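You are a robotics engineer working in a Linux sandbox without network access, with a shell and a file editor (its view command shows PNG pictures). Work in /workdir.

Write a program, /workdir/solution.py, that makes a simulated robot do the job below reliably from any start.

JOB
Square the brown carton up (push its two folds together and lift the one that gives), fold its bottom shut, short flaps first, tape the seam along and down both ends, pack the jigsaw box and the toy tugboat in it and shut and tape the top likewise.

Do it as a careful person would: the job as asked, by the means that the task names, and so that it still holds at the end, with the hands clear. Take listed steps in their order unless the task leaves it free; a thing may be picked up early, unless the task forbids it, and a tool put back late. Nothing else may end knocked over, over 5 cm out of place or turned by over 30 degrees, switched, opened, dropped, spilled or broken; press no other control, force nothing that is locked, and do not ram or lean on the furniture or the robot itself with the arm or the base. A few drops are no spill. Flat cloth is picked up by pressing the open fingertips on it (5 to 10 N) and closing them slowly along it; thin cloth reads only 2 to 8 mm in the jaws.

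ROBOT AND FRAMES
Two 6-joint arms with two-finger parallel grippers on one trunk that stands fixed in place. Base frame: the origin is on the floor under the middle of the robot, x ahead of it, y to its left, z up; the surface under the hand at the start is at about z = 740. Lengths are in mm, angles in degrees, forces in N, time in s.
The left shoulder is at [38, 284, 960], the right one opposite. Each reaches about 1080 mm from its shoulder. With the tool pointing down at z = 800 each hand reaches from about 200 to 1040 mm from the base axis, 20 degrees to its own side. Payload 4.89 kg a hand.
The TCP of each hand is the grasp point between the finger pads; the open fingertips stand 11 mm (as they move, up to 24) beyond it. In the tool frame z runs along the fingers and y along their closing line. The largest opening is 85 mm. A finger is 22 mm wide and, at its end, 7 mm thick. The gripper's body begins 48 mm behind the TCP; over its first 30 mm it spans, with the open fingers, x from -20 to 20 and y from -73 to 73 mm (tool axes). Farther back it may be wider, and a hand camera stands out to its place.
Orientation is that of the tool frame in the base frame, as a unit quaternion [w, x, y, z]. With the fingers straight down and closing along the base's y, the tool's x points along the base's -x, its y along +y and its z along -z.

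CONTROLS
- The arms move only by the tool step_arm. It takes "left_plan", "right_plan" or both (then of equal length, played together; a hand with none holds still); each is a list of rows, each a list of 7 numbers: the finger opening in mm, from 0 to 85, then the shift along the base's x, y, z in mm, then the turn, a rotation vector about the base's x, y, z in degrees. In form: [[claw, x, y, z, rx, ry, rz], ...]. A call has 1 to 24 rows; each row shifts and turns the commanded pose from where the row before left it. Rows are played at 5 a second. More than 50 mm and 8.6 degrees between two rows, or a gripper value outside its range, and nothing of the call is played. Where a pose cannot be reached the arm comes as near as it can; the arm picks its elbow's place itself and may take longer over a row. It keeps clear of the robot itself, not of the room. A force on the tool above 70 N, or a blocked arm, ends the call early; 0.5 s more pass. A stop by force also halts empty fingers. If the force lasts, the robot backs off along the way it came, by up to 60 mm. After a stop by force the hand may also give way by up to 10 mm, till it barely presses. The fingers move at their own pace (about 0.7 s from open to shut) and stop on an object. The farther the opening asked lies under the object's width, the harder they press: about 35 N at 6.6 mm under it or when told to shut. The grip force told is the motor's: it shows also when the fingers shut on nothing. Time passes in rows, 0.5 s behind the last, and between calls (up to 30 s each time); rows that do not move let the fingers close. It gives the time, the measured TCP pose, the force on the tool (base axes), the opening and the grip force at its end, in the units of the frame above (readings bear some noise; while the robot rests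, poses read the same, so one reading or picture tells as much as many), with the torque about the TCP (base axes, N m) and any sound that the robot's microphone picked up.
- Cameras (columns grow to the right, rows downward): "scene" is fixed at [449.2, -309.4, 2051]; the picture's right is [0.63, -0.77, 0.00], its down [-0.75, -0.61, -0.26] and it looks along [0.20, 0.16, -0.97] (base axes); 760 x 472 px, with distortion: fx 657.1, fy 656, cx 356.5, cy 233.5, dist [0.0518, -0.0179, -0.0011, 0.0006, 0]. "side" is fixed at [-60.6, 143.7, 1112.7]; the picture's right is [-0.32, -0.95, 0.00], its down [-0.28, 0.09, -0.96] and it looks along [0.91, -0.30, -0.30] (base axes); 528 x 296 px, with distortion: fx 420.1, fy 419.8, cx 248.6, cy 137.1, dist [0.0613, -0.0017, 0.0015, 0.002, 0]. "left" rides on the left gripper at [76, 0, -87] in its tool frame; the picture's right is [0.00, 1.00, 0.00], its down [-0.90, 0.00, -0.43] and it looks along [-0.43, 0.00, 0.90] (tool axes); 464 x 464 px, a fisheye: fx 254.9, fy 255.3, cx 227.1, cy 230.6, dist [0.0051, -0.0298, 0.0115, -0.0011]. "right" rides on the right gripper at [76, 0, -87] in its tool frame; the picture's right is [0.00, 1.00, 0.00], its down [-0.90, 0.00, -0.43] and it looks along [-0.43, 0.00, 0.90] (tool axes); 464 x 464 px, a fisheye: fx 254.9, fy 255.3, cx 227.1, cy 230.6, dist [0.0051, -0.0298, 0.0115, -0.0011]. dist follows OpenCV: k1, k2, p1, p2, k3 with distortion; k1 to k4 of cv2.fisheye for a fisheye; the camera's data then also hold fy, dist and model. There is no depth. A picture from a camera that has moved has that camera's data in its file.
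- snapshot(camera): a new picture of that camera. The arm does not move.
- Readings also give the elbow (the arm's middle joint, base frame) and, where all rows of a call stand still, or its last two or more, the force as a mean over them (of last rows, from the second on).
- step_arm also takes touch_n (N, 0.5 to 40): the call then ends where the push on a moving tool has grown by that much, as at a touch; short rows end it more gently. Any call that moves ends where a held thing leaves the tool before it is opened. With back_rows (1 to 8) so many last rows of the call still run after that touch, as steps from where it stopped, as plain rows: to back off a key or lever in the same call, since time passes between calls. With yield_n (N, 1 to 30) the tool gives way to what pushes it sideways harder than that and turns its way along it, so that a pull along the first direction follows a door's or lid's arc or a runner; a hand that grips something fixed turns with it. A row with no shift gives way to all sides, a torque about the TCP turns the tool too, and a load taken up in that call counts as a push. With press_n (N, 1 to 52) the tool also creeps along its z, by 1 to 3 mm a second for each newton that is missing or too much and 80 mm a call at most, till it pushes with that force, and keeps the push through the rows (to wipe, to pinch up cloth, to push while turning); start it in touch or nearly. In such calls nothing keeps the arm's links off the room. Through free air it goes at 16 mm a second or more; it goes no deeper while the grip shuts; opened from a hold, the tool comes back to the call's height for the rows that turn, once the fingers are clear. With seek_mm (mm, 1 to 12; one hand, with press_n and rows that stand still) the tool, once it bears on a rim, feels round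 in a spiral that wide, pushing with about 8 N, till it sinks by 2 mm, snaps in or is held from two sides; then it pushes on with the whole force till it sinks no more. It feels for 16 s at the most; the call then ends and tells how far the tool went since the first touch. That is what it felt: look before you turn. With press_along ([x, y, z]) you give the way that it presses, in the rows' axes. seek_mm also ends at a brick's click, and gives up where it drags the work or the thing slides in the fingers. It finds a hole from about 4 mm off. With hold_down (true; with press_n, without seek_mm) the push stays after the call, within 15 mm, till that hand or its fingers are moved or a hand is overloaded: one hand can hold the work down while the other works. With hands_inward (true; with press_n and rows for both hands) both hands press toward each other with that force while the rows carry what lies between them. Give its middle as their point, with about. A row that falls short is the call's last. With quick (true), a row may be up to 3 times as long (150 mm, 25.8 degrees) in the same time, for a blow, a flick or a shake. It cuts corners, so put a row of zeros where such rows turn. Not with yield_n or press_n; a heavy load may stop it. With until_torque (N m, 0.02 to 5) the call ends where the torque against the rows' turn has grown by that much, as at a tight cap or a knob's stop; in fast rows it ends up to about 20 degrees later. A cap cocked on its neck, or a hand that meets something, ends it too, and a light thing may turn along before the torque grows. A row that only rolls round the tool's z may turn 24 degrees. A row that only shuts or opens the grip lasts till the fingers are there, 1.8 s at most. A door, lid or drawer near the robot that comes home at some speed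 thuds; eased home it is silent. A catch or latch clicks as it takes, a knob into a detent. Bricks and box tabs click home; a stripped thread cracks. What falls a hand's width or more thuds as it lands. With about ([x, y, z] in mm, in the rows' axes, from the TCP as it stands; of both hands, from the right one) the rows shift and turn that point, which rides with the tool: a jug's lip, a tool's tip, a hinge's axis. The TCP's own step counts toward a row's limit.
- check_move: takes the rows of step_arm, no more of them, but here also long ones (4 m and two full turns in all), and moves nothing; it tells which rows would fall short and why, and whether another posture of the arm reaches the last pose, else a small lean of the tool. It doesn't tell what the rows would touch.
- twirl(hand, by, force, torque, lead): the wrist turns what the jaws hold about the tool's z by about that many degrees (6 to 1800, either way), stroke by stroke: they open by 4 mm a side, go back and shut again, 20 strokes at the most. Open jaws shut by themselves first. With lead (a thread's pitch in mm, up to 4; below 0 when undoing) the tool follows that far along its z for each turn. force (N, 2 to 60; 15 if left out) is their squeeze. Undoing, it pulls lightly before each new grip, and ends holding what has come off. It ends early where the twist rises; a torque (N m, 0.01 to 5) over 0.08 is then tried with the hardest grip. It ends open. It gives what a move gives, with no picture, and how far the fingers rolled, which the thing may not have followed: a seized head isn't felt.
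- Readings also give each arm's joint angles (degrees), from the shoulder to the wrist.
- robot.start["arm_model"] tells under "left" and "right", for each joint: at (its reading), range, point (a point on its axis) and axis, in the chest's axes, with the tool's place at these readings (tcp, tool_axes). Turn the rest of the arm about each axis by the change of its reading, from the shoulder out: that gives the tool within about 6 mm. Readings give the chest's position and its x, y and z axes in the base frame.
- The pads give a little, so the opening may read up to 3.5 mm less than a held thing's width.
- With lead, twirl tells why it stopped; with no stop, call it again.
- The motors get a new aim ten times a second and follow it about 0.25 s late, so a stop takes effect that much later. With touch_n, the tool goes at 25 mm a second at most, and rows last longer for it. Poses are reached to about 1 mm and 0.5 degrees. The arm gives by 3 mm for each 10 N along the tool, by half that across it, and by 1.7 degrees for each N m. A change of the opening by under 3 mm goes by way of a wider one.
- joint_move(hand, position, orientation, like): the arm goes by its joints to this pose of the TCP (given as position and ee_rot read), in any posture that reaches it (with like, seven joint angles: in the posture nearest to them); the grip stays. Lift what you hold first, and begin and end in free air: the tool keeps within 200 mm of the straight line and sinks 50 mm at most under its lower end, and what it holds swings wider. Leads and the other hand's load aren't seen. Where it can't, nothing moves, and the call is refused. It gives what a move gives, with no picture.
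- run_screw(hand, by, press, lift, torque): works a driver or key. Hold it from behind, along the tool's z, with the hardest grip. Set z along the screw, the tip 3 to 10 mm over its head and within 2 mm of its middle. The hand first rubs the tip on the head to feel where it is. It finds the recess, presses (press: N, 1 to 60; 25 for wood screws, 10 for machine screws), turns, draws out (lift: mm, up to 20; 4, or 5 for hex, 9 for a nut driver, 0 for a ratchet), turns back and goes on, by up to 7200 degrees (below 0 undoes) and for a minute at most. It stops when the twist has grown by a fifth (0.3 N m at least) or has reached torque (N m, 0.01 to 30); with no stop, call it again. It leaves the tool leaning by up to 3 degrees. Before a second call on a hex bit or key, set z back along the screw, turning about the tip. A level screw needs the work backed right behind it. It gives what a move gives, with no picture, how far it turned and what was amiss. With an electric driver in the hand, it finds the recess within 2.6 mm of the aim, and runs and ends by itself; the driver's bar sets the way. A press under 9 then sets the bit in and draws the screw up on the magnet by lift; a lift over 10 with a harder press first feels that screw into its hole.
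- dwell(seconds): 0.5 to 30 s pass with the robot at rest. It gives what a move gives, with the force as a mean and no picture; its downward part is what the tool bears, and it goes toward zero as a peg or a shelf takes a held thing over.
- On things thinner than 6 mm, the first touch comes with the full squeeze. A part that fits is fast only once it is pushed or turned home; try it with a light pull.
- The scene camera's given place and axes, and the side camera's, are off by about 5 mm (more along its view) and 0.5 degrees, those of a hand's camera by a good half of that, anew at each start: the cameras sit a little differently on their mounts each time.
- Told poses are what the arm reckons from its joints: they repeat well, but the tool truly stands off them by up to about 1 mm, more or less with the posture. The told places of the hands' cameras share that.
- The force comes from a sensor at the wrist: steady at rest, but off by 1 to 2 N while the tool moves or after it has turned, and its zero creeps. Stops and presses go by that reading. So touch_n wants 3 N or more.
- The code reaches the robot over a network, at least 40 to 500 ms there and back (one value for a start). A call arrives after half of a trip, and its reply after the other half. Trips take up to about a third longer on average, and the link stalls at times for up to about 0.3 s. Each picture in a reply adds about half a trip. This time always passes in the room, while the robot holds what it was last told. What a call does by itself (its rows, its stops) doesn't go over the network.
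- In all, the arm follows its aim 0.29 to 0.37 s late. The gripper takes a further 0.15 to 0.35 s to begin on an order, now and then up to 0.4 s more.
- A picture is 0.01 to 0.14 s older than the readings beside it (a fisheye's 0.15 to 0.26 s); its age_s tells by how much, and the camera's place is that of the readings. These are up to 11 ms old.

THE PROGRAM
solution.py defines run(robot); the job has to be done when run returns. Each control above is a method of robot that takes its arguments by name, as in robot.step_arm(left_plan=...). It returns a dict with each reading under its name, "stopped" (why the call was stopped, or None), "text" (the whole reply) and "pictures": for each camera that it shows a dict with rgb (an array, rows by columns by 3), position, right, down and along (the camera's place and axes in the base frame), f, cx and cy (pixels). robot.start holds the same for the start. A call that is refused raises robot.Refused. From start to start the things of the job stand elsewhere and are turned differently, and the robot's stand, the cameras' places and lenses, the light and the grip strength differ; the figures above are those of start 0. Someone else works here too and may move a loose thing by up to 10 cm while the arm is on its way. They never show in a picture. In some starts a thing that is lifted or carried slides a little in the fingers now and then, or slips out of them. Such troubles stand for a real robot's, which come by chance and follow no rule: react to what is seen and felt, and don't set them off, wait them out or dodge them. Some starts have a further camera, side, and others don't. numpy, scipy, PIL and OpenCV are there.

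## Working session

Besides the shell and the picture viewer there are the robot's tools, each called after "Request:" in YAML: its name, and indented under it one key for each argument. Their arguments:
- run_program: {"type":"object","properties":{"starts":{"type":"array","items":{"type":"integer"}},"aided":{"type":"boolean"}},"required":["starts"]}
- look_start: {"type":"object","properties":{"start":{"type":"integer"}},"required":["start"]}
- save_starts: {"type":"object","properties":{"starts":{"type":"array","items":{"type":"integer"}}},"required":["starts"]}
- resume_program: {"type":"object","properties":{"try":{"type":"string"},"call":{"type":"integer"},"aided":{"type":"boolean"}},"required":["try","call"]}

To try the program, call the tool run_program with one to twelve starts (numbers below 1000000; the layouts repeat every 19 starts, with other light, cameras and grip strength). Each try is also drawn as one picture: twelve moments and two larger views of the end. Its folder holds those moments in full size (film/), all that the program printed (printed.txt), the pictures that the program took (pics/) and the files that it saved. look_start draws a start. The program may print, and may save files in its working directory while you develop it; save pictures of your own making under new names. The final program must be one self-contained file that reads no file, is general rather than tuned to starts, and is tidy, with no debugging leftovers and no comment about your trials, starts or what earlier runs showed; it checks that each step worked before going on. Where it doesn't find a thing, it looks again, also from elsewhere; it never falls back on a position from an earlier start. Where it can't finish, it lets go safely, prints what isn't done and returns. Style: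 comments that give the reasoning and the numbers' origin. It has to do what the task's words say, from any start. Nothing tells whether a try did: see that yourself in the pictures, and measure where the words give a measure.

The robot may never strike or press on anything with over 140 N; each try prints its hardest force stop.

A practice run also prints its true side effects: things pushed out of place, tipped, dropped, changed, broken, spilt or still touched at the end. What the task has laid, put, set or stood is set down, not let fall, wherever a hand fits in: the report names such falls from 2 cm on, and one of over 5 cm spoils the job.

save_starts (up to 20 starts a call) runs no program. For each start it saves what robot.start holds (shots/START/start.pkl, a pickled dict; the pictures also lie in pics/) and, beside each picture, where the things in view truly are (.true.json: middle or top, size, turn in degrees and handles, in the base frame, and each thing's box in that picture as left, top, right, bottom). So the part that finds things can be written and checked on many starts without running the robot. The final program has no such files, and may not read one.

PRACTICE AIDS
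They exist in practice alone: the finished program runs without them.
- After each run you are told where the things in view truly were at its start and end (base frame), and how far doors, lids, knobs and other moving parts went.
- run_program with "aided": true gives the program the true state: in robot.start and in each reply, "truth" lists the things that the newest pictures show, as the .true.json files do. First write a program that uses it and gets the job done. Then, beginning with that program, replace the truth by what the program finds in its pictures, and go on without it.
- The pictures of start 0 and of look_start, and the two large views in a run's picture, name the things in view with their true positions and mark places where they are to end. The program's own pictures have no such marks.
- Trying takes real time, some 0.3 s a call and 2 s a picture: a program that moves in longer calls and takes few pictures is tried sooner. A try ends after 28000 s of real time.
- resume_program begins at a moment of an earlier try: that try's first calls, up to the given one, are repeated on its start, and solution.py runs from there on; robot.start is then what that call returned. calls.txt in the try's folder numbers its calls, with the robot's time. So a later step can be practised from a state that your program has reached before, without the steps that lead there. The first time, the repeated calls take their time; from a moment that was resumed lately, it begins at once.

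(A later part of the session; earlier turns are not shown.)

View /workdir/pics/m0.png

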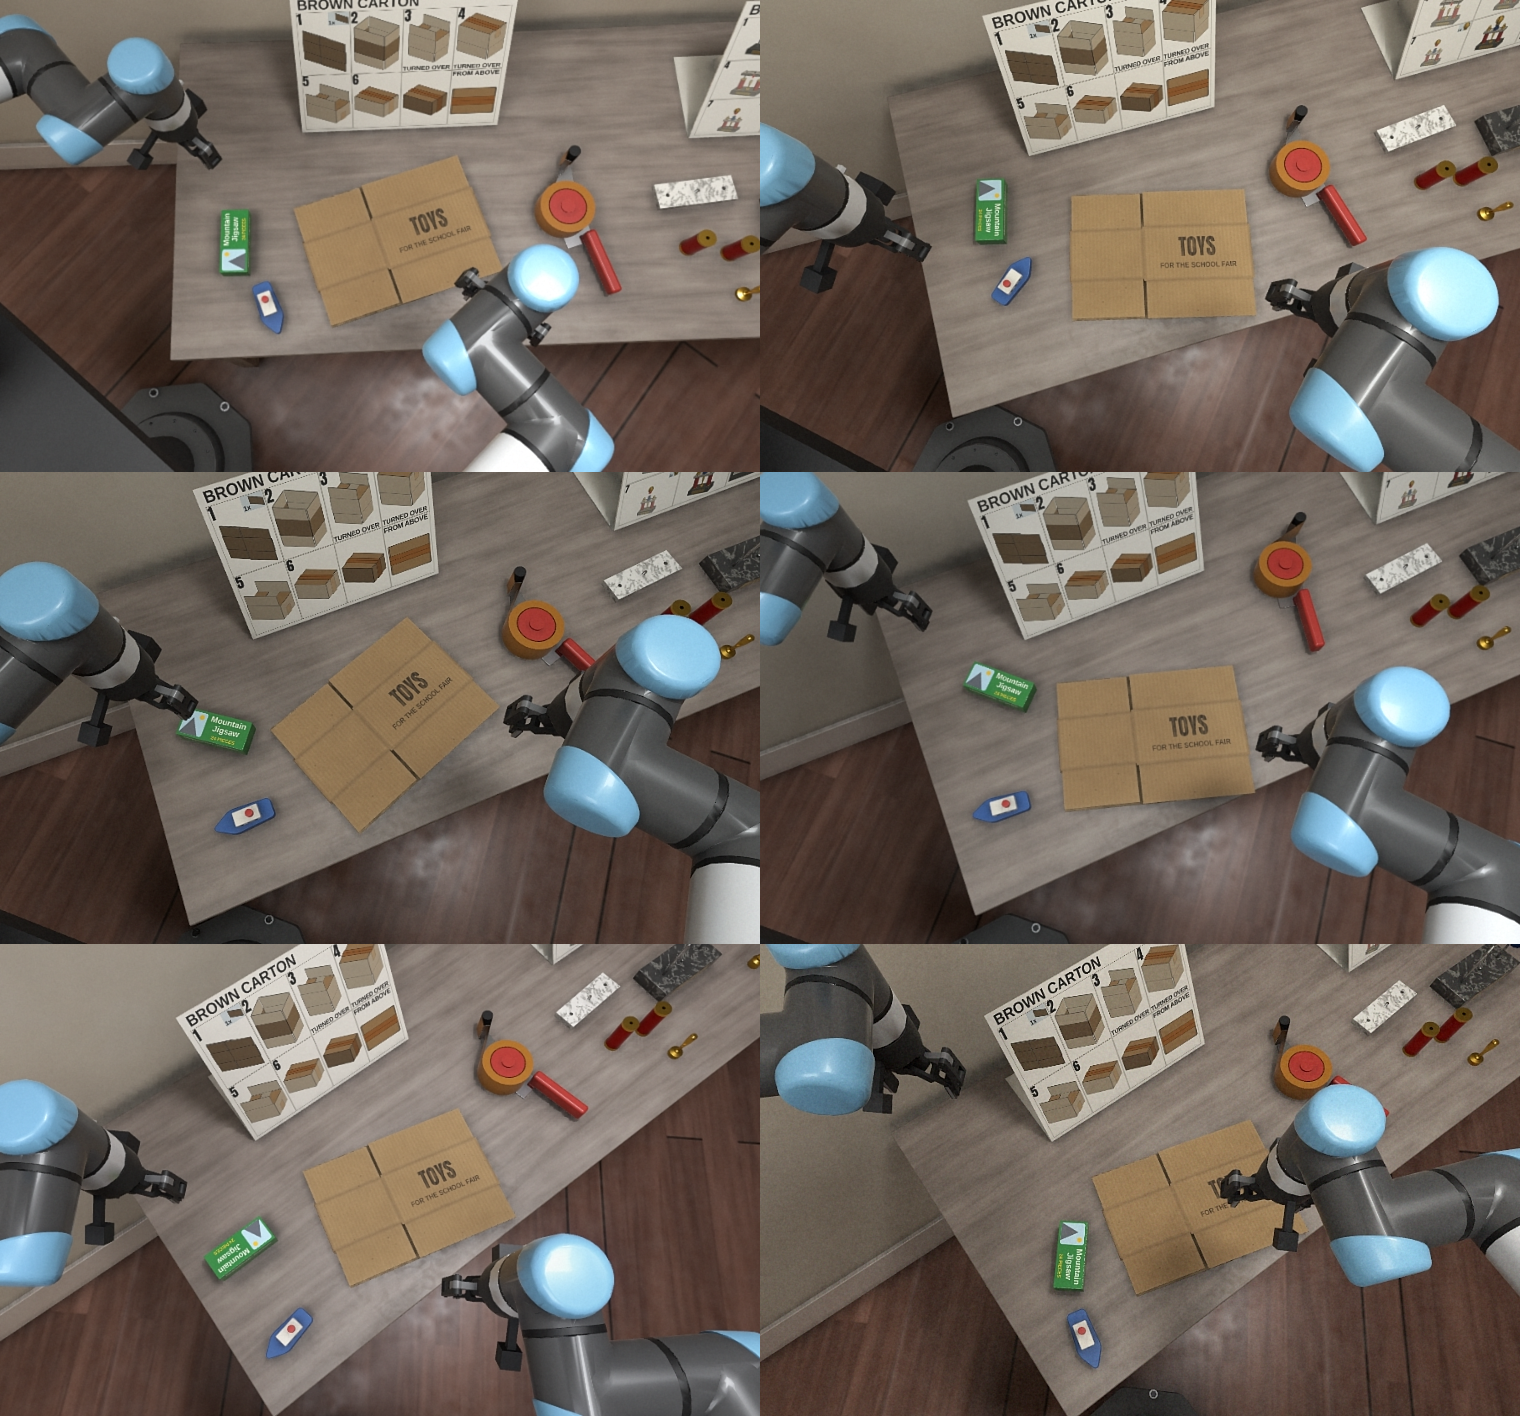

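View /workdir/pics/m6.png

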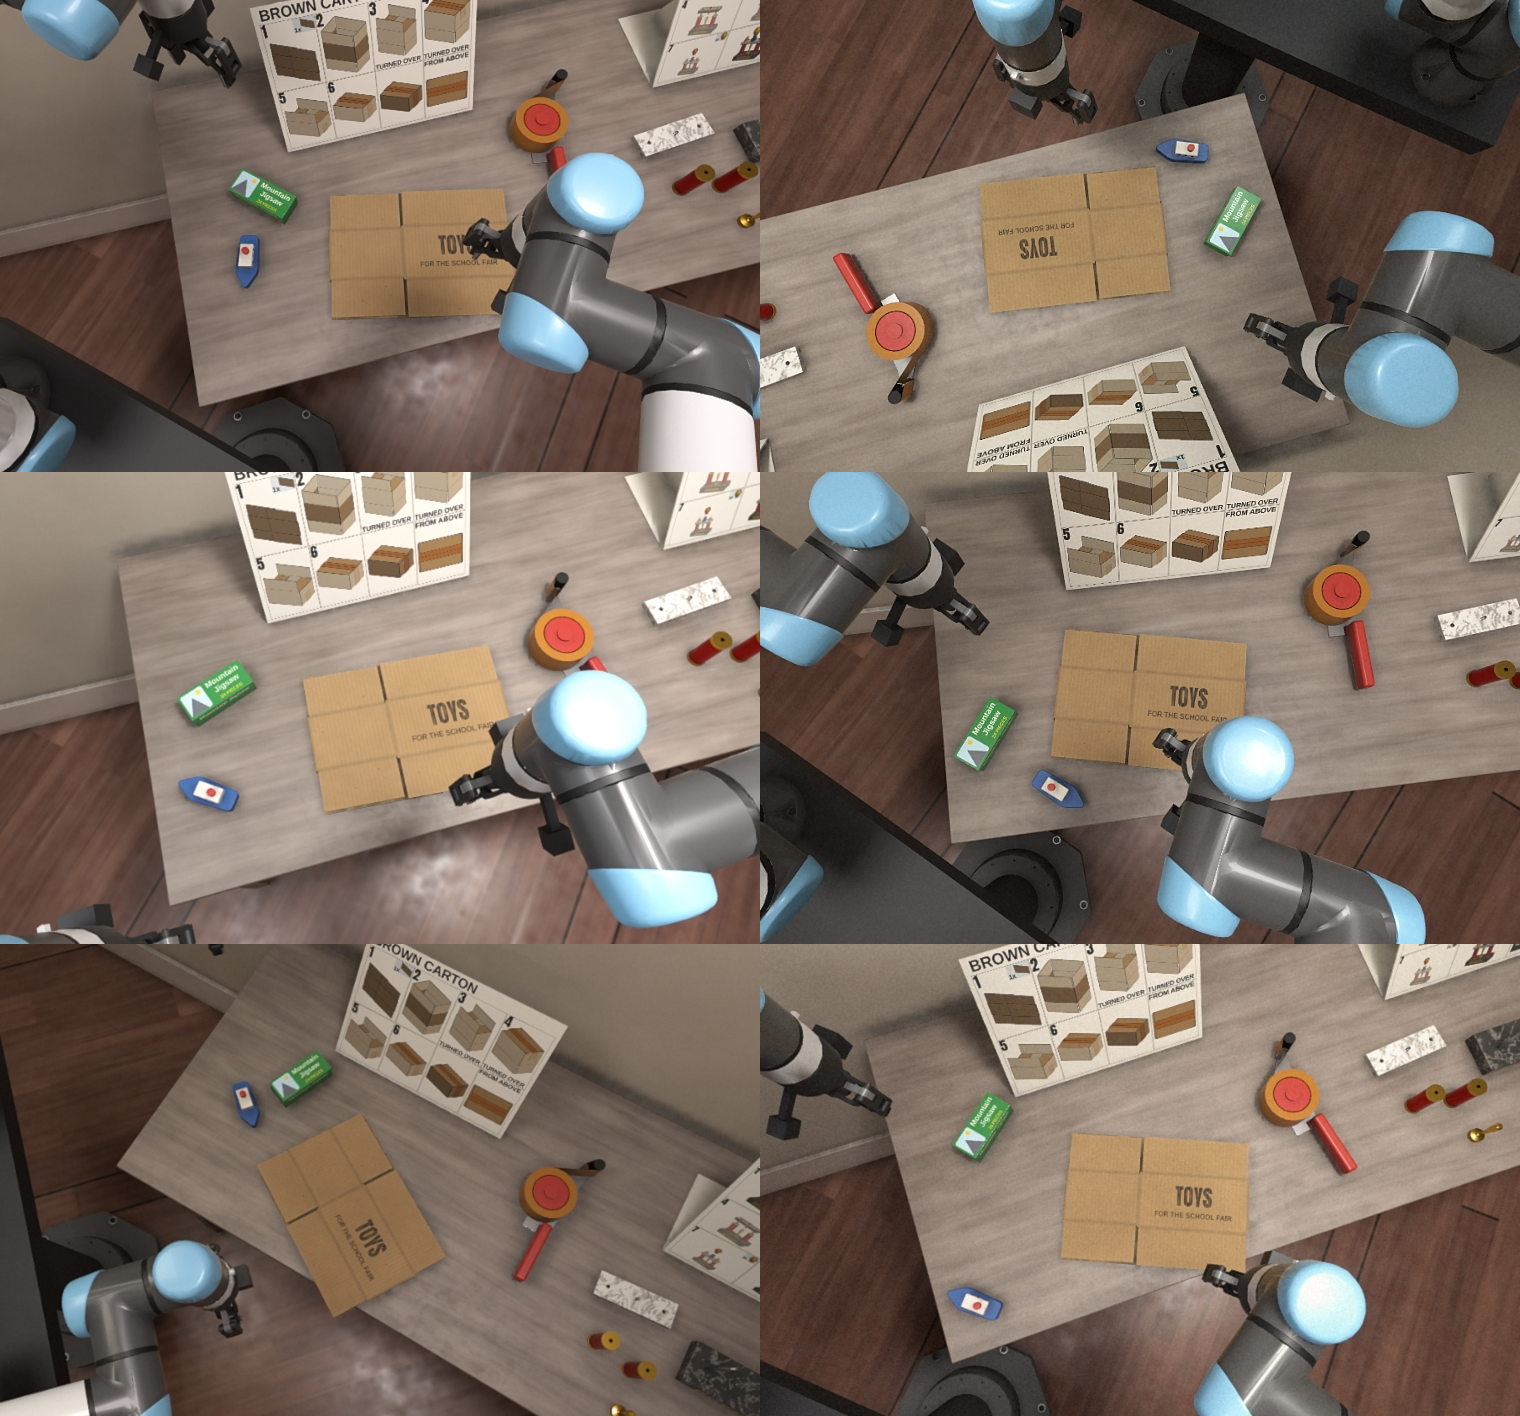

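View /workdir/pics/m12.png

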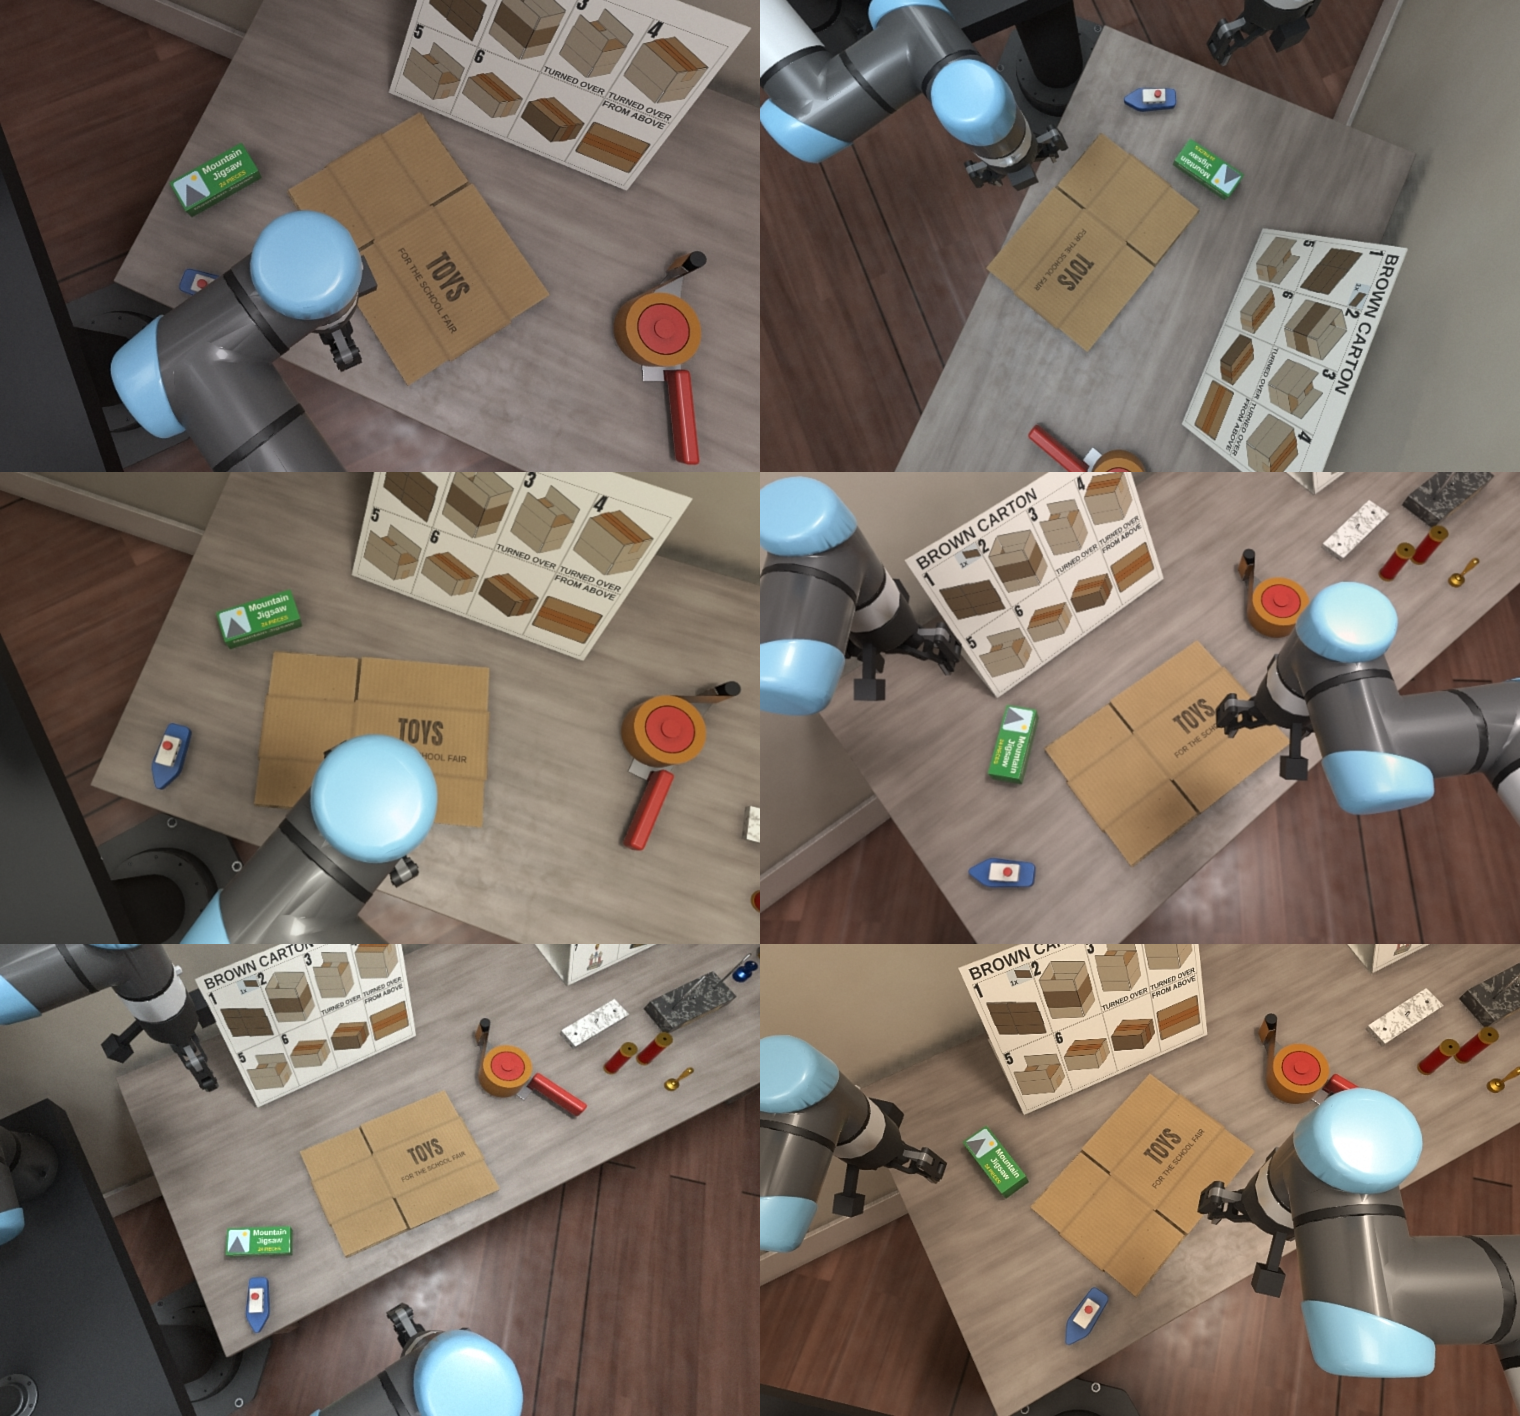

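```bash
mkdir -p /workdir/dev; cd /workdir; cat > dev/cam.py <<'EOF'
import numpy as np, cv2, json, pickle
def project(p, P):
    P=np.asarray(P,float); d=P-np.asarray(p['position'])
    x=d@np.asarray(p['right']); y=d@np.asarray(p['down']); z=d@np.asarray(p['along'])
    k=p.get('dist',[0]*5)
    if p.get('model')=='fisheye':
        r=np.hypot(x,y)+1e-9; th=np.arctan2(r,z)
        td=th*(1+k[0]*th**2+k[1]*th**4+k[2]*th**6+k[3]*th**8)
        a=x/r*td; b=y/r*td
    else:
        z=np.maximum(z,1e-3)
        a0=x/z;b0=y/z;r2=a0*a0+b0*b0
        g=1+k[0]*r2+k[1]*r2*r2+k[4]*r2**3
        a=a0*g+2*k[2]*a0*b0+k[3]*(r2+2*a0*a0); b=b0*g+k[2]*(r2+2*b0*b0)+2*k[3]*a0*b0
    return np.stack([p['f']*a+p['cx'],p.get('fy',p['f'])*b+p['cy']],-1)
def ray(p,uv):
    uv=np.asarray(uv,float).reshape(-1,1,2)
    K=np.array([[p['f'],0,p['cx']],[0,p.get('fy',p['f']),p['cy']],[0,0,1]])
    if p.get('model')=='fisheye': n=cv2.fisheye.undistortPoints(uv,K,np.array(p['dist'],float))
    else: n=cv2.undistortPoints(uv,K,np.array(p['dist'],float))
    n=n.reshape(-1,2)
    d=n[:,:1]*np.asarray(p['right'])+n[:,1:]*np.asarray(p['down'])+np.asarray(p['along'])
    return d/np.linalg.norm(d,axis=1,keepdims=True)
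def onplane(p,uv,z):
    d=ray(p,uv); o=np.asarray(p['position']); return o+d*((z-o[2])/d[:,2])[:,None]
def warp(p,origin,eu,ev,nu,nv):
    u,v=np.meshgrid(np.arange(nu),np.arange(nv))
    P=np.asarray(origin,float)+u[...,None]*np.asarray(eu,float)+v[...,None]*np.asarray(ev,float)
    m=project(p,P).astype(np.float32)
    return cv2.remap(p['rgb'],m[...,0],m[...,1],cv2.INTER_CUBIC)
def top(p,z=740,x0=1300,y0=700,s=3,nx=1300,ny=1500):
    return warp(p,[x0,y0,z],[0,-s,0],[-s,0,0],int(ny/s),int(nx/s))
def load(png):
    p=json.load(open(png[:-4]+'.json')); p['rgb']=cv2.imread(png)[...,::-1].copy(); return p
def save(n,im): cv2.imwrite(n,np.ascontiguousarray(im[...,::-1]))
def start(i): return pickle.load(open(f'/workdir/shots/{i}/start.pkl','rb'))
def truth(i):
    T={}
    for c in ('scene','left','right','side'):
        try:
            for o in json.load(open(f'/workdir/shots/{i}/pics/000_{c}.true.json'))['things']: T.setdefault(o['name'],o)
        except FileNotFoundError: pass
    return T
def grid(L,n):
    L=list(L)
    while len(L)%n: L.append(np.zeros_like(L[0]))
    return np.vstack([np.hstack(L[j:j+n]) for j in range(0,len(L),n)])
EOF
cd dev; python3 -c "
from cam import *
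L=[]
for i in range(19):
    im=top(start(i)['pictures']['scene'],s=5).copy()
    for y in(284,-284): cv2.circle(im,(int((700-y)/5),int((1300-38)/5)),4,(255,255,0),-1)
    cv2.putText(im,str(i),(5,20),0,.7,(255,255,0),2)
    L.append(im)
    T=truth(i); print(i,[ (n,T[n]['centre'],T[n]['yaw'],T[n].get('handles')) for n in ('red tape gun','leaflet') if n in T], [n for n in T if 'carton' not in n])
save('../pics/a.png',grid(L,5))
"
```

```text
0 [('red tape gun', [1015.0, -424.0, 769.0], 58.0, [[980.0, -512.0, 769.0]])] ['jigsaw box', 'toy tugboat', 'red tape gun']
1 [('red tape gun', [1018.0, -414.0, 769.0], 52.0, [[974.0, -498.0, 769.0]])] ['jigsaw box', 'toy tugboat', 'red tape gun']
2 [('red tape gun', [961.0, -420.0, 769.0], 59.0, [[927.0, -509.0, 769.0]])] ['jigsaw box', 'toy tugboat', 'red tape gun']
3 [('leaflet', [1036.0, 53.0, 873.0], -48.0, None)] ['jigsaw box', 'toy tugboat', 'leaflet']
4 [] ['jigsaw box', 'toy tugboat']
5 [('leaflet', [937.0, 202.0, 873.0], -48.0, None)] ['jigsaw box', 'toy tugboat', 'leaflet']
6 [('leaflet', [936.0, 153.0, 873.0], -48.0, None)] ['jigsaw box', 'toy tugboat', 'leaflet']
7 [('leaflet', [986.0, 103.0, 873.0], -48.0, None)] ['jigsaw box', 'toy tugboat', 'leaflet']
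8 [] ['jigsaw box', 'toy tugboat']
9 [] ['jigsaw box', 'toy tugboat']
10 [] ['jigsaw box', 'toy tugboat']
11 [] ['jigsaw box', 'toy tugboat']
12 [] ['jigsaw box', 'toy tugboat']
13 [] ['jigsaw box', 'toy tugboat']
14 [] ['jigsaw box', 'toy tugboat']
15 [('leaflet', [986.0, 153.0, 873.0], -48.0, None)] ['jigsaw box', 'toy tugboat', 'leaflet']
16 [('leaflet', [766.0, 416.0, 873.0], -3.0, None)] ['jigsaw box', 'toy tugboat', 'leaflet']
17 [] ['jigsaw box', 'toy tugboat']
18 [] ['jigsaw box', 'toy tugboat']
```

View /workdir/pics/a.png

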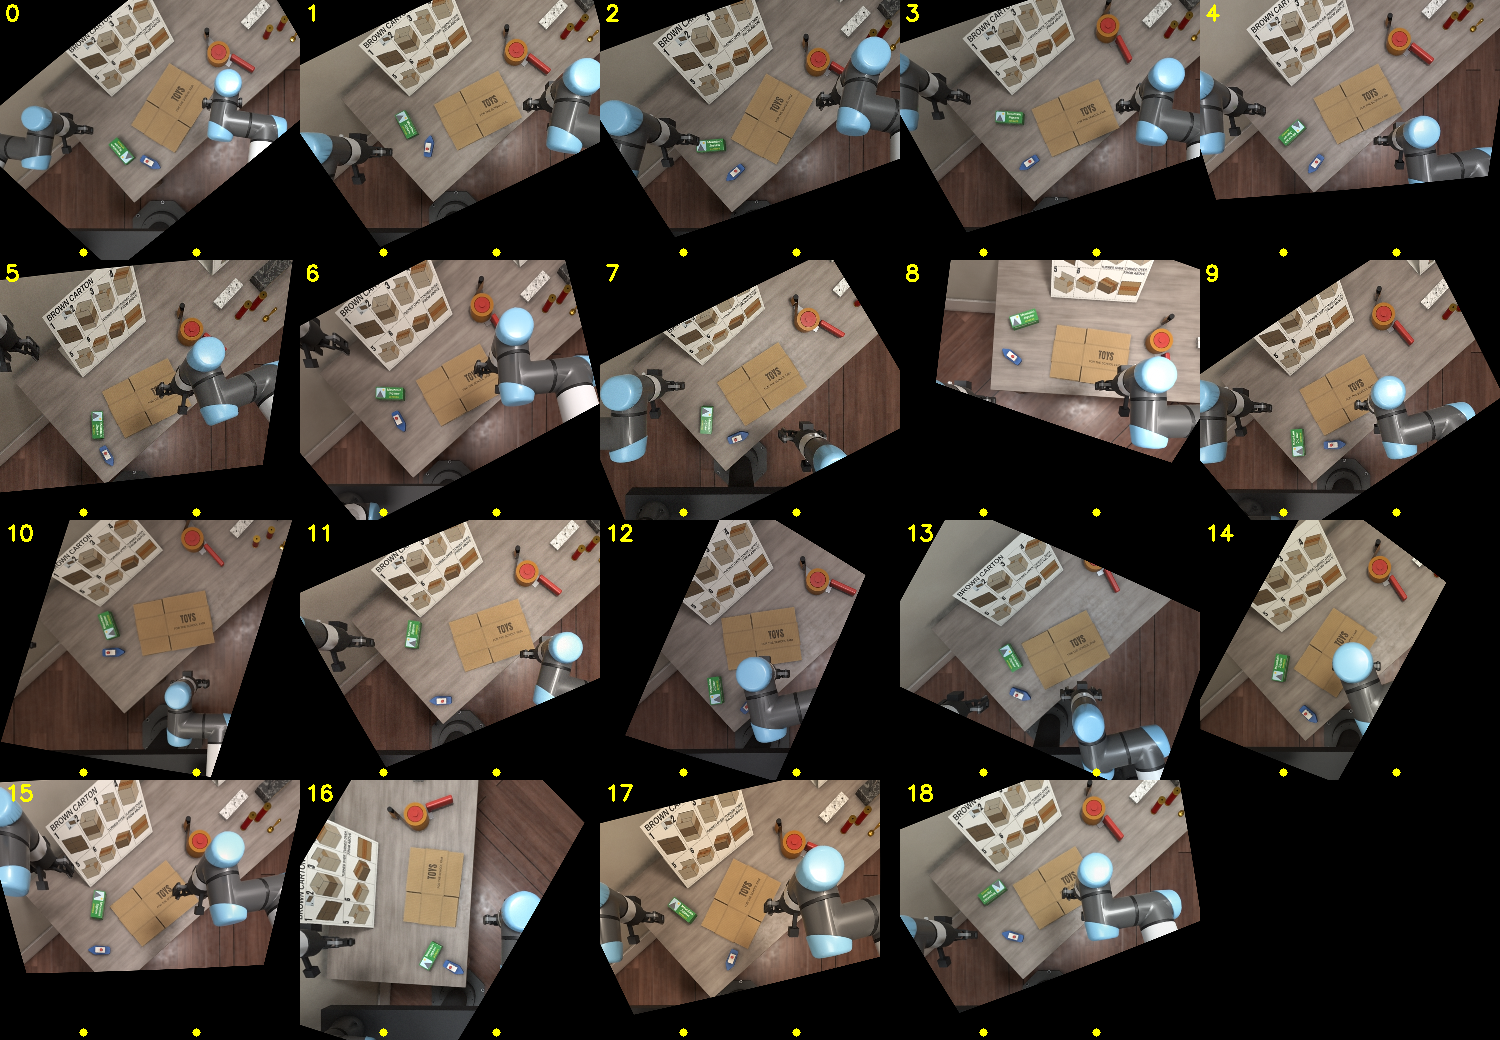

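```bash
cd /workdir/dev; python3 -c "
from cam import *
a=start(14)['pictures']['scene']['rgb']; b=start(12)['pictures']['scene']['rgb']; c=start(4)['pictures']['scene']['rgb']
A=cv2.resize(a[190:400,600:760],None,fx=3.5,fy=3.5,interpolation=cv2.INTER_CUBIC)
B=cv2.resize(c[0:210,170:420],None,fx=3.5,fy=3.5,interpolation=cv2.INTER_CUBIC)
save('../pics/a.png',np.hstack([A,B]))
"
```

```text
(no output)
```

View /workdir/pics/a.png

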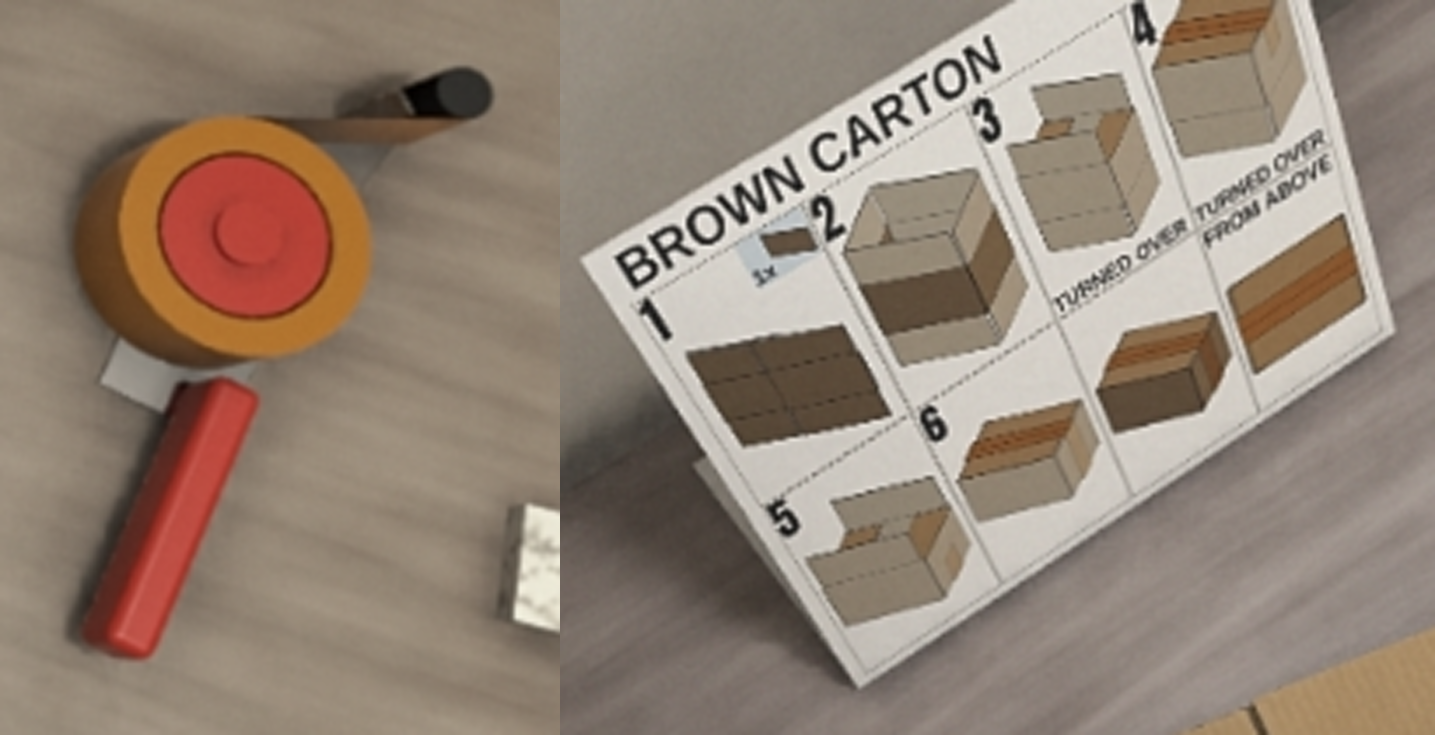

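```bash
cd /workdir/dev; cat > lib0.py <<'EOF'
import numpy as np, cv2, json, time
from scipy.spatial.transform import Rotation as Rot
Z=np.array([0,0,1.])
def unit(v): v=np.asarray(v,float); return v/np.linalg.norm(v)
def rot(axis,deg): return Rot.from_rotvec(unit(axis)*np.radians(deg)).as_matrix()
def hd(deg): return np.array([np.cos(np.radians(deg)),np.sin(np.radians(deg)),0])
def frame(z,x=None,y=None):
    z=unit(z)
    if x is not None: x=unit(x-z*(np.asarray(x)@z)); y=np.cross(z,x)
    else: y=unit(y-z*(np.asarray(y)@z)); x=np.cross(y,z)
    return np.stack([x,y,z],1)
def q2R(q): return Rot.from_quat([q[1],q[2],q[3],q[0]]).as_matrix()
def R2q(R): q=Rot.from_matrix(R).as_quat(); return [float(q[3]),float(q[0]),float(q[1]),float(q[2])]
class Bot:
    def __init__(s,robot):
        s.r=robot; s.last=robot.start; s.gap={}; s.cmd={}
        for h in('left','right'):
            s.cmd[h]=s.pose(h); s.gap[h]=s.last[h+'_finger_gap'] if s.last[h+'_grasp_force']<5 else 0
    def pose(s,h): return np.array(s.last[h+'_position'],float),q2R(s.last[h+'_ee_rot'])
    def F(s,h): return np.array(s.last[h+'_wrist_force'],float)
    def show(s,tag=''):
        L=s.last
        print(tag,'t',L.get('t'),'stop',L.get('stopped'))
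        for h in('left','right'):
            print('   ',h,L[h+'_position'],'F',L[h+'_wrist_force'],'T',L[h+'_wrist_torque'],'gap',L[h+'_finger_gap'],L[h+'_grasp_force'],'q',L[h+'_joint angles'])
    def path(s,paths,step=45,turn=8,**kw):
        "paths: hand -> list of (p,R,gap) waypoints, all the same length"
        cur={h:s.cmd[h] for h in paths}; rows={h:[] for h in paths}; ends={h:[] for h in paths}
        for k in range(len(next(iter(paths.values())))):
            n=1; d={}
            for h in paths:
                p,R,g=paths[h][k]; p0,R0=cur[h]
                p=p0 if p is None else np.asarray(p,float); R=R0 if R is None else R
                if g is not None: s.gap[h]=g
                rv=Rot.from_matrix(R@R0.T).as_rotvec(degrees=True)
                d[h]=(p-p0,rv,p0,R0); cur[h]=(p,R)
                n=max(n,int(np.ceil(np.linalg.norm(p-p0)/step-1e-6)),int(np.ceil(np.linalg.norm(rv)/turn-1e-6)))
            for h in paths:
                dp,rv,p0,R0=d[h]
                for i in range(n):
                    rows[h].append([float(s.gap[h])]+list(map(float,dp/n))+list(map(float,rv/n)))
                    ends[h].append((p0+dp*(i+1)/n,Rot.from_rotvec(rv*(i+1)/n,degrees=True).as_matrix()@R0))
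        N=len(next(iter(rows.values())))
        for i in range(0,N,24):
            s.last=s.r.step_arm(**{h+'_plan':rows[h][i:i+24] for h in rows},**kw)
            for h in rows: s.cmd[h]=ends[h][min(i+23,N-1)]
            if s.last['stopped']:
                print('STOP',s.last['stopped'])
                for h in rows: s.cmd[h]=s.pose(h)
                return False
        return True
    def go(s,h,p=None,R=None,g=None,**kw): return s.path({h:[(p,R,g)]},**kw)
    def jm(s,h,p,R,like=None):
        kw={} if like is None else {'like':list(map(float,like))}
        s.last=s.r.joint_move(hand=h,position=list(map(float,p)),orientation=R2q(R),**kw); s.cmd[h]=s.pose(h)
    def snap(s,c): 
        r=s.r.snapshot(camera=c); s.snapreply=r; return r['pictures'][c]
CAM=np.array([76,0,-87.]); 
def campose(eye,target,up):
    "tool pose that puts the hand camera at eye looking at target"
    a=unit(np.asarray(target,float)-eye); r=unit(np.cross(a,up)); d=np.cross(a,r)
    C=np.stack([r,d,a],1); Ct=np.array([[0,1,0],[-.9028,0,-.43],[-.43,0,.9028]]).T
    R=C@Ct.T; u,_,v=np.linalg.svd(R); R=u@v
    return np.asarray(eye,float)-R@CAM,R
EOF
cat > e1.py <<'EOF'
def run(robot):
    B=Bot(robot); print(list(robot.start.keys()))
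    print([a for a in dir(robot) if not a.startswith('_')])
    g=np.array([961,-420,769.]); u=hd(59)
    for k,(pos,R) in enumerate([
        (np.array([900,-470,900.]),frame(-Z,x=hd(180+30))),
        (g+u*60+[0,0,75],frame(-Z,x=hd(180+59))),
        (g+u*130+[0,0,75],frame(-Z,x=hd(180+59))),
        (g+u*120+[-60,30,75],frame(hd(-31)*.5-Z,x=hd(149))),
        (g+u*130+[-75,60,45],frame(hd(-31)*1.2-Z,x=hd(149))),
        ]):
        t=time.time()
        B.go('right',pos,R); B.show(str(k)); print(B.last['text'][:1500] if k==0 else '', list(B.last['pictures']),time.time()-t)
        B.snap('right')
    print(B.snapreply['text'], B.snapreply.keys())
    print(robot.check_move(right_plan=[[85,300,0,0,0,0,0]]))
EOF
cat lib0.py e1.py > ../solution.py
```

```text
(no output)
```

Request:
run_program:
  starts: [2]
  aided: true

```text
start 2: the program crashed; ended at 0 s after 1 calls; force stops 0; side effects: none; picture: runs/002_start2/film.png
truly, at the start (base frame, mm): brown carton middle [639.0, -128.0, 742.0], turned -29.0 degrees; jigsaw box middle [569.0, 128.0, 760.0], turned -85.0 degrees; brown carton inside top [615.0, -171.0, 818.0], turned -29.0 degrees; toy tugboat middle [438.0, 15.0, 763.0], turned 132.0 degrees; brown carton back bottom flap middle [724.0, -283.0, 751.0], turned to 0.0 degrees (shut 90.0, open 0.0); brown carton left top flap middle [651.0, -32.0, 748.0], turned to 0.0 degrees (shut 90.0, open 0.0); brown carton front bottom flap middle [593.0, -210.0, 742.0], turned to 0.0 degrees (shut 90.0, open 0.0); brown carton back wall middle [770.0, -200.0, 751.0], turned to 178.0 degrees (shut 90.0, open 0.0); brown carton front top flap middle [684.0, -46.0, 742.0], turned to 0.0 degrees (shut 90.0, open 0.0); brown carton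 left bottom flap middle [564.0, -190.0, 748.0], turned to 0.0 degrees (shut 90.0, open 0.0); brown carton left wall middle [608.0, -111.0, 748.0], turned to 2.0 degrees (shut 90.0, open 0.0); red tape gun middle [961.0, -420.0, 769.0], turned 59.0 degrees; brown carton back top flap middle [815.0, -118.0, 751.0], turned to 0.0 degrees (shut 90.0, open 0.0)
truly, at the end (base frame, mm): brown carton middle [639.0, -128.0, 742.0], turned -29.0 degrees; jigsaw box middle [569.0, 128.0, 760.0], turned -85.0 degrees; brown carton inside top [615.0, -171.0, 818.0], turned -29.0 degrees; toy tugboat middle [438.0, 15.0, 763.0], turned 132.0 degrees; brown carton back bottom flap middle [724.0, -283.0, 751.0], turned to 0.0 degrees (shut 90.0, open 0.0); brown carton left top flap middle [651.0, -32.0, 748.0], turned to 0.0 degrees (shut 90.0, open 0.0); brown carton front bottom flap middle [593.0, -210.0, 742.0], turned to 0.0 degrees (shut 90.0, open 0.0); brown carton back wall middle [770.0, -200.0, 751.0], turned to 178.0 degrees (shut 90.0, open 0.0); brown carton front top flap middle [684.0, -46.0, 742.0], turned to 0.0 degrees (shut 90.0, open 0.0); brown carton left bottom flap middle [564.0, -190.0, 748.0], turned to 0.0 degrees (shut 90.0, open 0.0); brown carton left wall middle [608.0, -111.0, 748.0], turned to 2.0 degrees (shut 90.0, open 0.0); red tape gun middle [961.0, -420.0, 769.0], turned 59.0 degrees; brown carton back top flap middle [815.0, -118.0, 751.0], turned to 0.0 degrees (shut 90.0, open 0.0)
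truly, parts that move: brown carton back bottom flap turns from 90 (shut) to 0 (open) degrees: 0 at the start, 0 to 0 on the way, 0 at the end; brown carton left top flap turns from 90 (shut) to 0 (open) degrees: 0 at the start, 0 to 0 on the way, 0 at the end; brown carton front bottom flap turns from 90 (shut) to 0 (open) degrees: 0 at the start, 0 to 0 on the way, 0 at the end; brown carton back wall turns from 90 (shut) to 0 (open) degrees: 178 at the start, 178 to 178 on the way, 178 at the end; brown carton front top flap turns from 90 (shut) to 0 (open) degrees: 0 at the start, 0 to 0 on the way, 0 at the end; brown carton left bottom flap turns from 90 (shut) to 0 (open) degrees: 0 at the start, 0 to 0 on the way, 0 at the end; brown carton left wall turns from 90 (shut) to 0 (open) degrees: 2 at the start, 2 to 2 on the way, 2 at the end; brown carton back top flap turns from 90 (shut) to 0 (open) degrees: 0 at the start, 0 to 0 on the way, 0 at the end
['stopped', 'text', 't', 'left_position', 'left_ee_rot', 'left_wrist_force', 'left_wrist_torque', 'left_finger_gap', 'left_grasp_force', 'left_joint angles', 'left_elbow', 'right_position', 'right_ee_rot', 'right_wrist_force', 'right_wrist_torque', 'right_finger_gap', 'right_grasp_force', 'right_joint angles', 'right_elbow', 'chest position', 'chest axes', 'truth', 'pictures', 'arm_model']
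['Refused', 'start']
Traceback (most recent call last):
  File "solution.py", line 77, in run
    B.go('right',pos,R); B.show(str(k)); print(B.last['text'][:1500] if k==0 else '', list(B.last['pictures']),time.time()-t)
    ~~~~^^^^^^^^^^^^^^^
  File "solution.py", line 52, in go
    def go(s,h,p=None,R=None,g=None,**kw): return s.path({h:[(p,R,g)]},**kw)
                                                  ~~~~~~^^^^^^^^^^^^^^^^^^^^
  File "solution.py", line 45, in path
    s.last=s.r.step_arm(**{h+'_plan':rows[h][i:i+24] for h in rows},**kw)
           ~~~~~~~~~~~~^^^^^^^^^^^^^^^^^^^^^^^^^^^^^^^^^^^^^^^^^^^^^^^^^^
Refused: 85.1 is not a number from 0 to 85
```

```bash
cd /workdir/dev; sed -i "s/s.gap\[h\]=s.last\[h+'_finger_gap'\] if/s.gap[h]=min(85,max(0,s.last[h+'_finger_gap'])) if/" lib0.py; cat lib0.py e1.py > ../solution.py
```

```text
(no output)
```

Request:
run_program:
  starts: [2]
  aided: true

```text
start 2: the program ran to its end; ended at 10 s after 11 calls; force stops 0; side effects: none; picture: runs/003_start2/film.png
truly, at the start (base frame, mm): brown carton middle [639.0, -128.0, 742.0], turned -29.0 degrees; jigsaw box middle [569.0, 128.0, 760.0], turned -85.0 degrees; brown carton inside top [615.0, -171.0, 818.0], turned -29.0 degrees; toy tugboat middle [438.0, 15.0, 763.0], turned 132.0 degrees; brown carton back bottom flap middle [724.0, -283.0, 751.0], turned to 0.0 degrees (shut 90.0, open 0.0); brown carton left top flap middle [651.0, -32.0, 748.0], turned to 0.0 degrees (shut 90.0, open 0.0); brown carton front bottom flap middle [593.0, -210.0, 742.0], turned to 0.0 degrees (shut 90.0, open 0.0); brown carton back wall middle [770.0, -200.0, 751.0], turned to 178.0 degrees (shut 90.0, open 0.0); brown carton front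 top flap middle [684.0, -46.0, 742.0], turned to 0.0 degrees (shut 90.0, open 0.0); brown carton left bottom flap middle [564.0, -190.0, 748.0], turned to 0.0 degrees (shut 90.0, open 0.0); brown carton left wall middle [608.0, -111.0, 748.0], turned to 2.0 degrees (shut 90.0, open 0.0); red tape gun middle [961.0, -420.0, 769.0], turned 59.0 degrees; brown carton back top flap middle [815.0, -118.0, 751.0], turned to 0.0 degrees (shut 90.0, open 0.0)
truly, at the end (base frame, mm): brown carton middle [639.0, -128.0, 742.0], turned -29.0 degrees; jigsaw box middle [569.0, 128.0, 760.0], turned -85.0 degrees; brown carton inside top [615.0, -171.0, 818.0], turned -29.0 degrees; toy tugboat middle [438.0, 15.0, 763.0], turned 132.0 degrees; red tape gun middle [961.0, -420.0, 769.0], turned 59.0 degrees; brown carton back wall middle [770.0, -200.0, 751.0], turned to 178.0 degrees (shut 90.0, open 0.0); brown carton back bottom flap middle [724.0, -283.0, 751.0], turned to 0.0 degrees (shut 90.0, open 0.0); brown carton back top flap middle [815.0, -118.0, 751.0], turned to 0.0 degrees (shut 90.0, open 0.0); brown carton left top flap middle [651.0, -32.0, 748.0], turned to 0.0 degrees (shut 90.0, open 0.0); brown carton front bottom flap middle [593.0, -210.0, 742.0], turned to 0.0 degrees (shut 90.0, open 0.0); brown carton front top flap middle [684.0, -46.0, 742.0], turned to 0.0 degrees (shut 90.0, open 0.0); brown carton left wall middle [608.0, -111.0, 748.0], turned to 2.0 degrees (shut 90.0, open 0.0); trophy column middle [1080.0, -628.0, 780.0], turned 90.0 degrees; brown carton left bottom flap middle [564.0, -190.0, 748.0], turned to 0.0 degrees (shut 90.0, open 0.0); leaflet middle [986.0, 53.0, 873.0], turned -48.0 degrees; marble slab middle [1185.0,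 -574.0, 753.0], turned -43.0 degrees
truly, parts that move: brown carton back bottom flap turns from 90 (shut) to 0 (open) degrees: 0 at the start, 0 to 0 on the way, 0 at the end; brown carton left top flap turns from 90 (shut) to 0 (open) degrees: 0 at the start, 0 to 0 on the way, 0 at the end; brown carton front bottom flap turns from 90 (shut) to 0 (open) degrees: 0 at the start, 0 to 0 on the way, 0 at the end; brown carton back wall turns from 90 (shut) to 0 (open) degrees: 178 at the start, 178 to 178 on the way, 178 at the end; brown carton front top flap turns from 90 (shut) to 0 (open) degrees: 0 at the start, 0 to 0 on the way, 0 at the end; brown carton left bottom flap turns from 90 (shut) to 0 (open) degrees: 0 at the start, 0 to 0 on the way, 0 at the end; brown carton left wall turns from 90 (shut) to 0 (open) degrees: 2 at the start, 2 to 2 on the way, 2 at the end; brown carton back top flap turns from 90 (shut) to 0 (open) degrees: 0 at the start, 0 to 0 on the way, 0 at the end
at', 'centre': [438.0, 15.0, 763.0], 'size': [107.0, 45.0, 46.0], 'yaw': 132.0, 'tilt': 0, 'foot_top_z': [740.0, 786.0]}, {'name': 'red tape gun', 'centre': [961.0, -420.0, 769.0], 'size': [307.0, 125.0, 58.0], 'yaw': 59.0, 'tilt': 0, 'foot_top_z': [740.0, 798.0], 'handles': [[927.0, -509.0, 769.0]]}, {'name': 'brown carton back wall', 'centre': [770.0, -200.0, 751.0], 'moves': 'turns', 'axis': [-0.48, -0.87, 0.0], 'pivot': [866.0, -254.0, 749.0], 'now': 178.0, 'shut_open': [90.0, 0.0]}, {'name': 'brown carton back bottom flap', 'centre': [724.0, -283.0, 751.0], 'handles': [[741.0, -326.0, 751.0]], 'moves': 'turns', 'axis': [0.87, -0.48, 0.0], 'pivot': [743.0, -249.0, 751.0], 'now': 0.0, 'shut_open': [90.0, 0.0]}, {'name': 'brown carton back top flap', 'centre': [815.0, -118.0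, 751.0], 'handles': [[830.0, -92.0, 751.0]], 'moves': 'turns', 'axis': [-0.87, 0.48, 0.0], 'pivot': [797.0, -152.0, 751.0], 'now': 0.0, 'shut_open': [90.0, 0.0]}, {'name': 'brown carton left top flap', 'centre': [651.0, -32.0, 748.0], 'handles': [[666.0, -6.0, 748.0]], 'moves': 'turns', 'axis': [-0.87, 0.48, -0.03], 'pivot': [633.0, -66.0, 748.0], 'now': 0.0, 'shut_open': [90.0, 0.0]}, {'name': 'brown carton front bottom flap', 'centre': [593.0, -210.0, 742.0], 'handles': [[547.0, -219.0, 742.0]], 'moves': 'turns', 'axis': [-0.87, 0.48, 0.0], 'pivot': [612.0, -177.0, 742.0], 'now': 0.0, 'shut_open': [90.0, 0.0]}, {'name': 'brown carton front top flap', 'centre': [684.0, -46.0, 742.0], 'handles': [[698.0, -20.0, 742.0]], 'moves': 'turns', 'axis': [0.87, -0.48, 0.0], 'pivot': [665.0, -79.0, 742.0], 'now': 0.0, 'shut_open': [90.0, 0.0]}, {'name': 'brown carton left wall', 'centre': [608.0, -111.0, 748.0], 'moves': 'turns', 'axis': [-0.48, -0.87, 0.0], 'pivot': [673.0, -147.0, 749.0], 'now': 2.0, 'shut_open': [90.0, 0.0]}, {'name': 'trophy column', 'centre': [1080.0, -628.0, 780.0], 'size': [34.0, 34.0, 80.0], 'yaw': 90.0, 'tilt': 0, 'foot_top_z': [740.0, 820.0]}, {'name': 'brown carton left bottom flap', 'centre': [564.0, -190.0, 748.0], 'handles': [[571.0, -227.0, 749.0]], 'moves': 'turns', 'axis': [0.87, -0.48, 0.03], 'pivot': [583.0, -156.0, 748.0], 'now': 0.0, 'shut_open': [90.0, 0.0]}, {'name': 'leaflet', 'centre': [986.0, 53.0, 873.0], 'size': [420.0, 193.0, 265.0], 'yaw': -48.0, 'tilt': 0, 'foot_top_z': [740.0, 1005.0]}, {'name': 'marble slab', 'centre': [1185.0, -574.0, 753.0], 'size': [160.0, 52.0, 26.0], 'yaw': -43.0, 'tilt': 0, 'foot_top_z': [740.0, 766.0]}], 'pictures': {}}
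```

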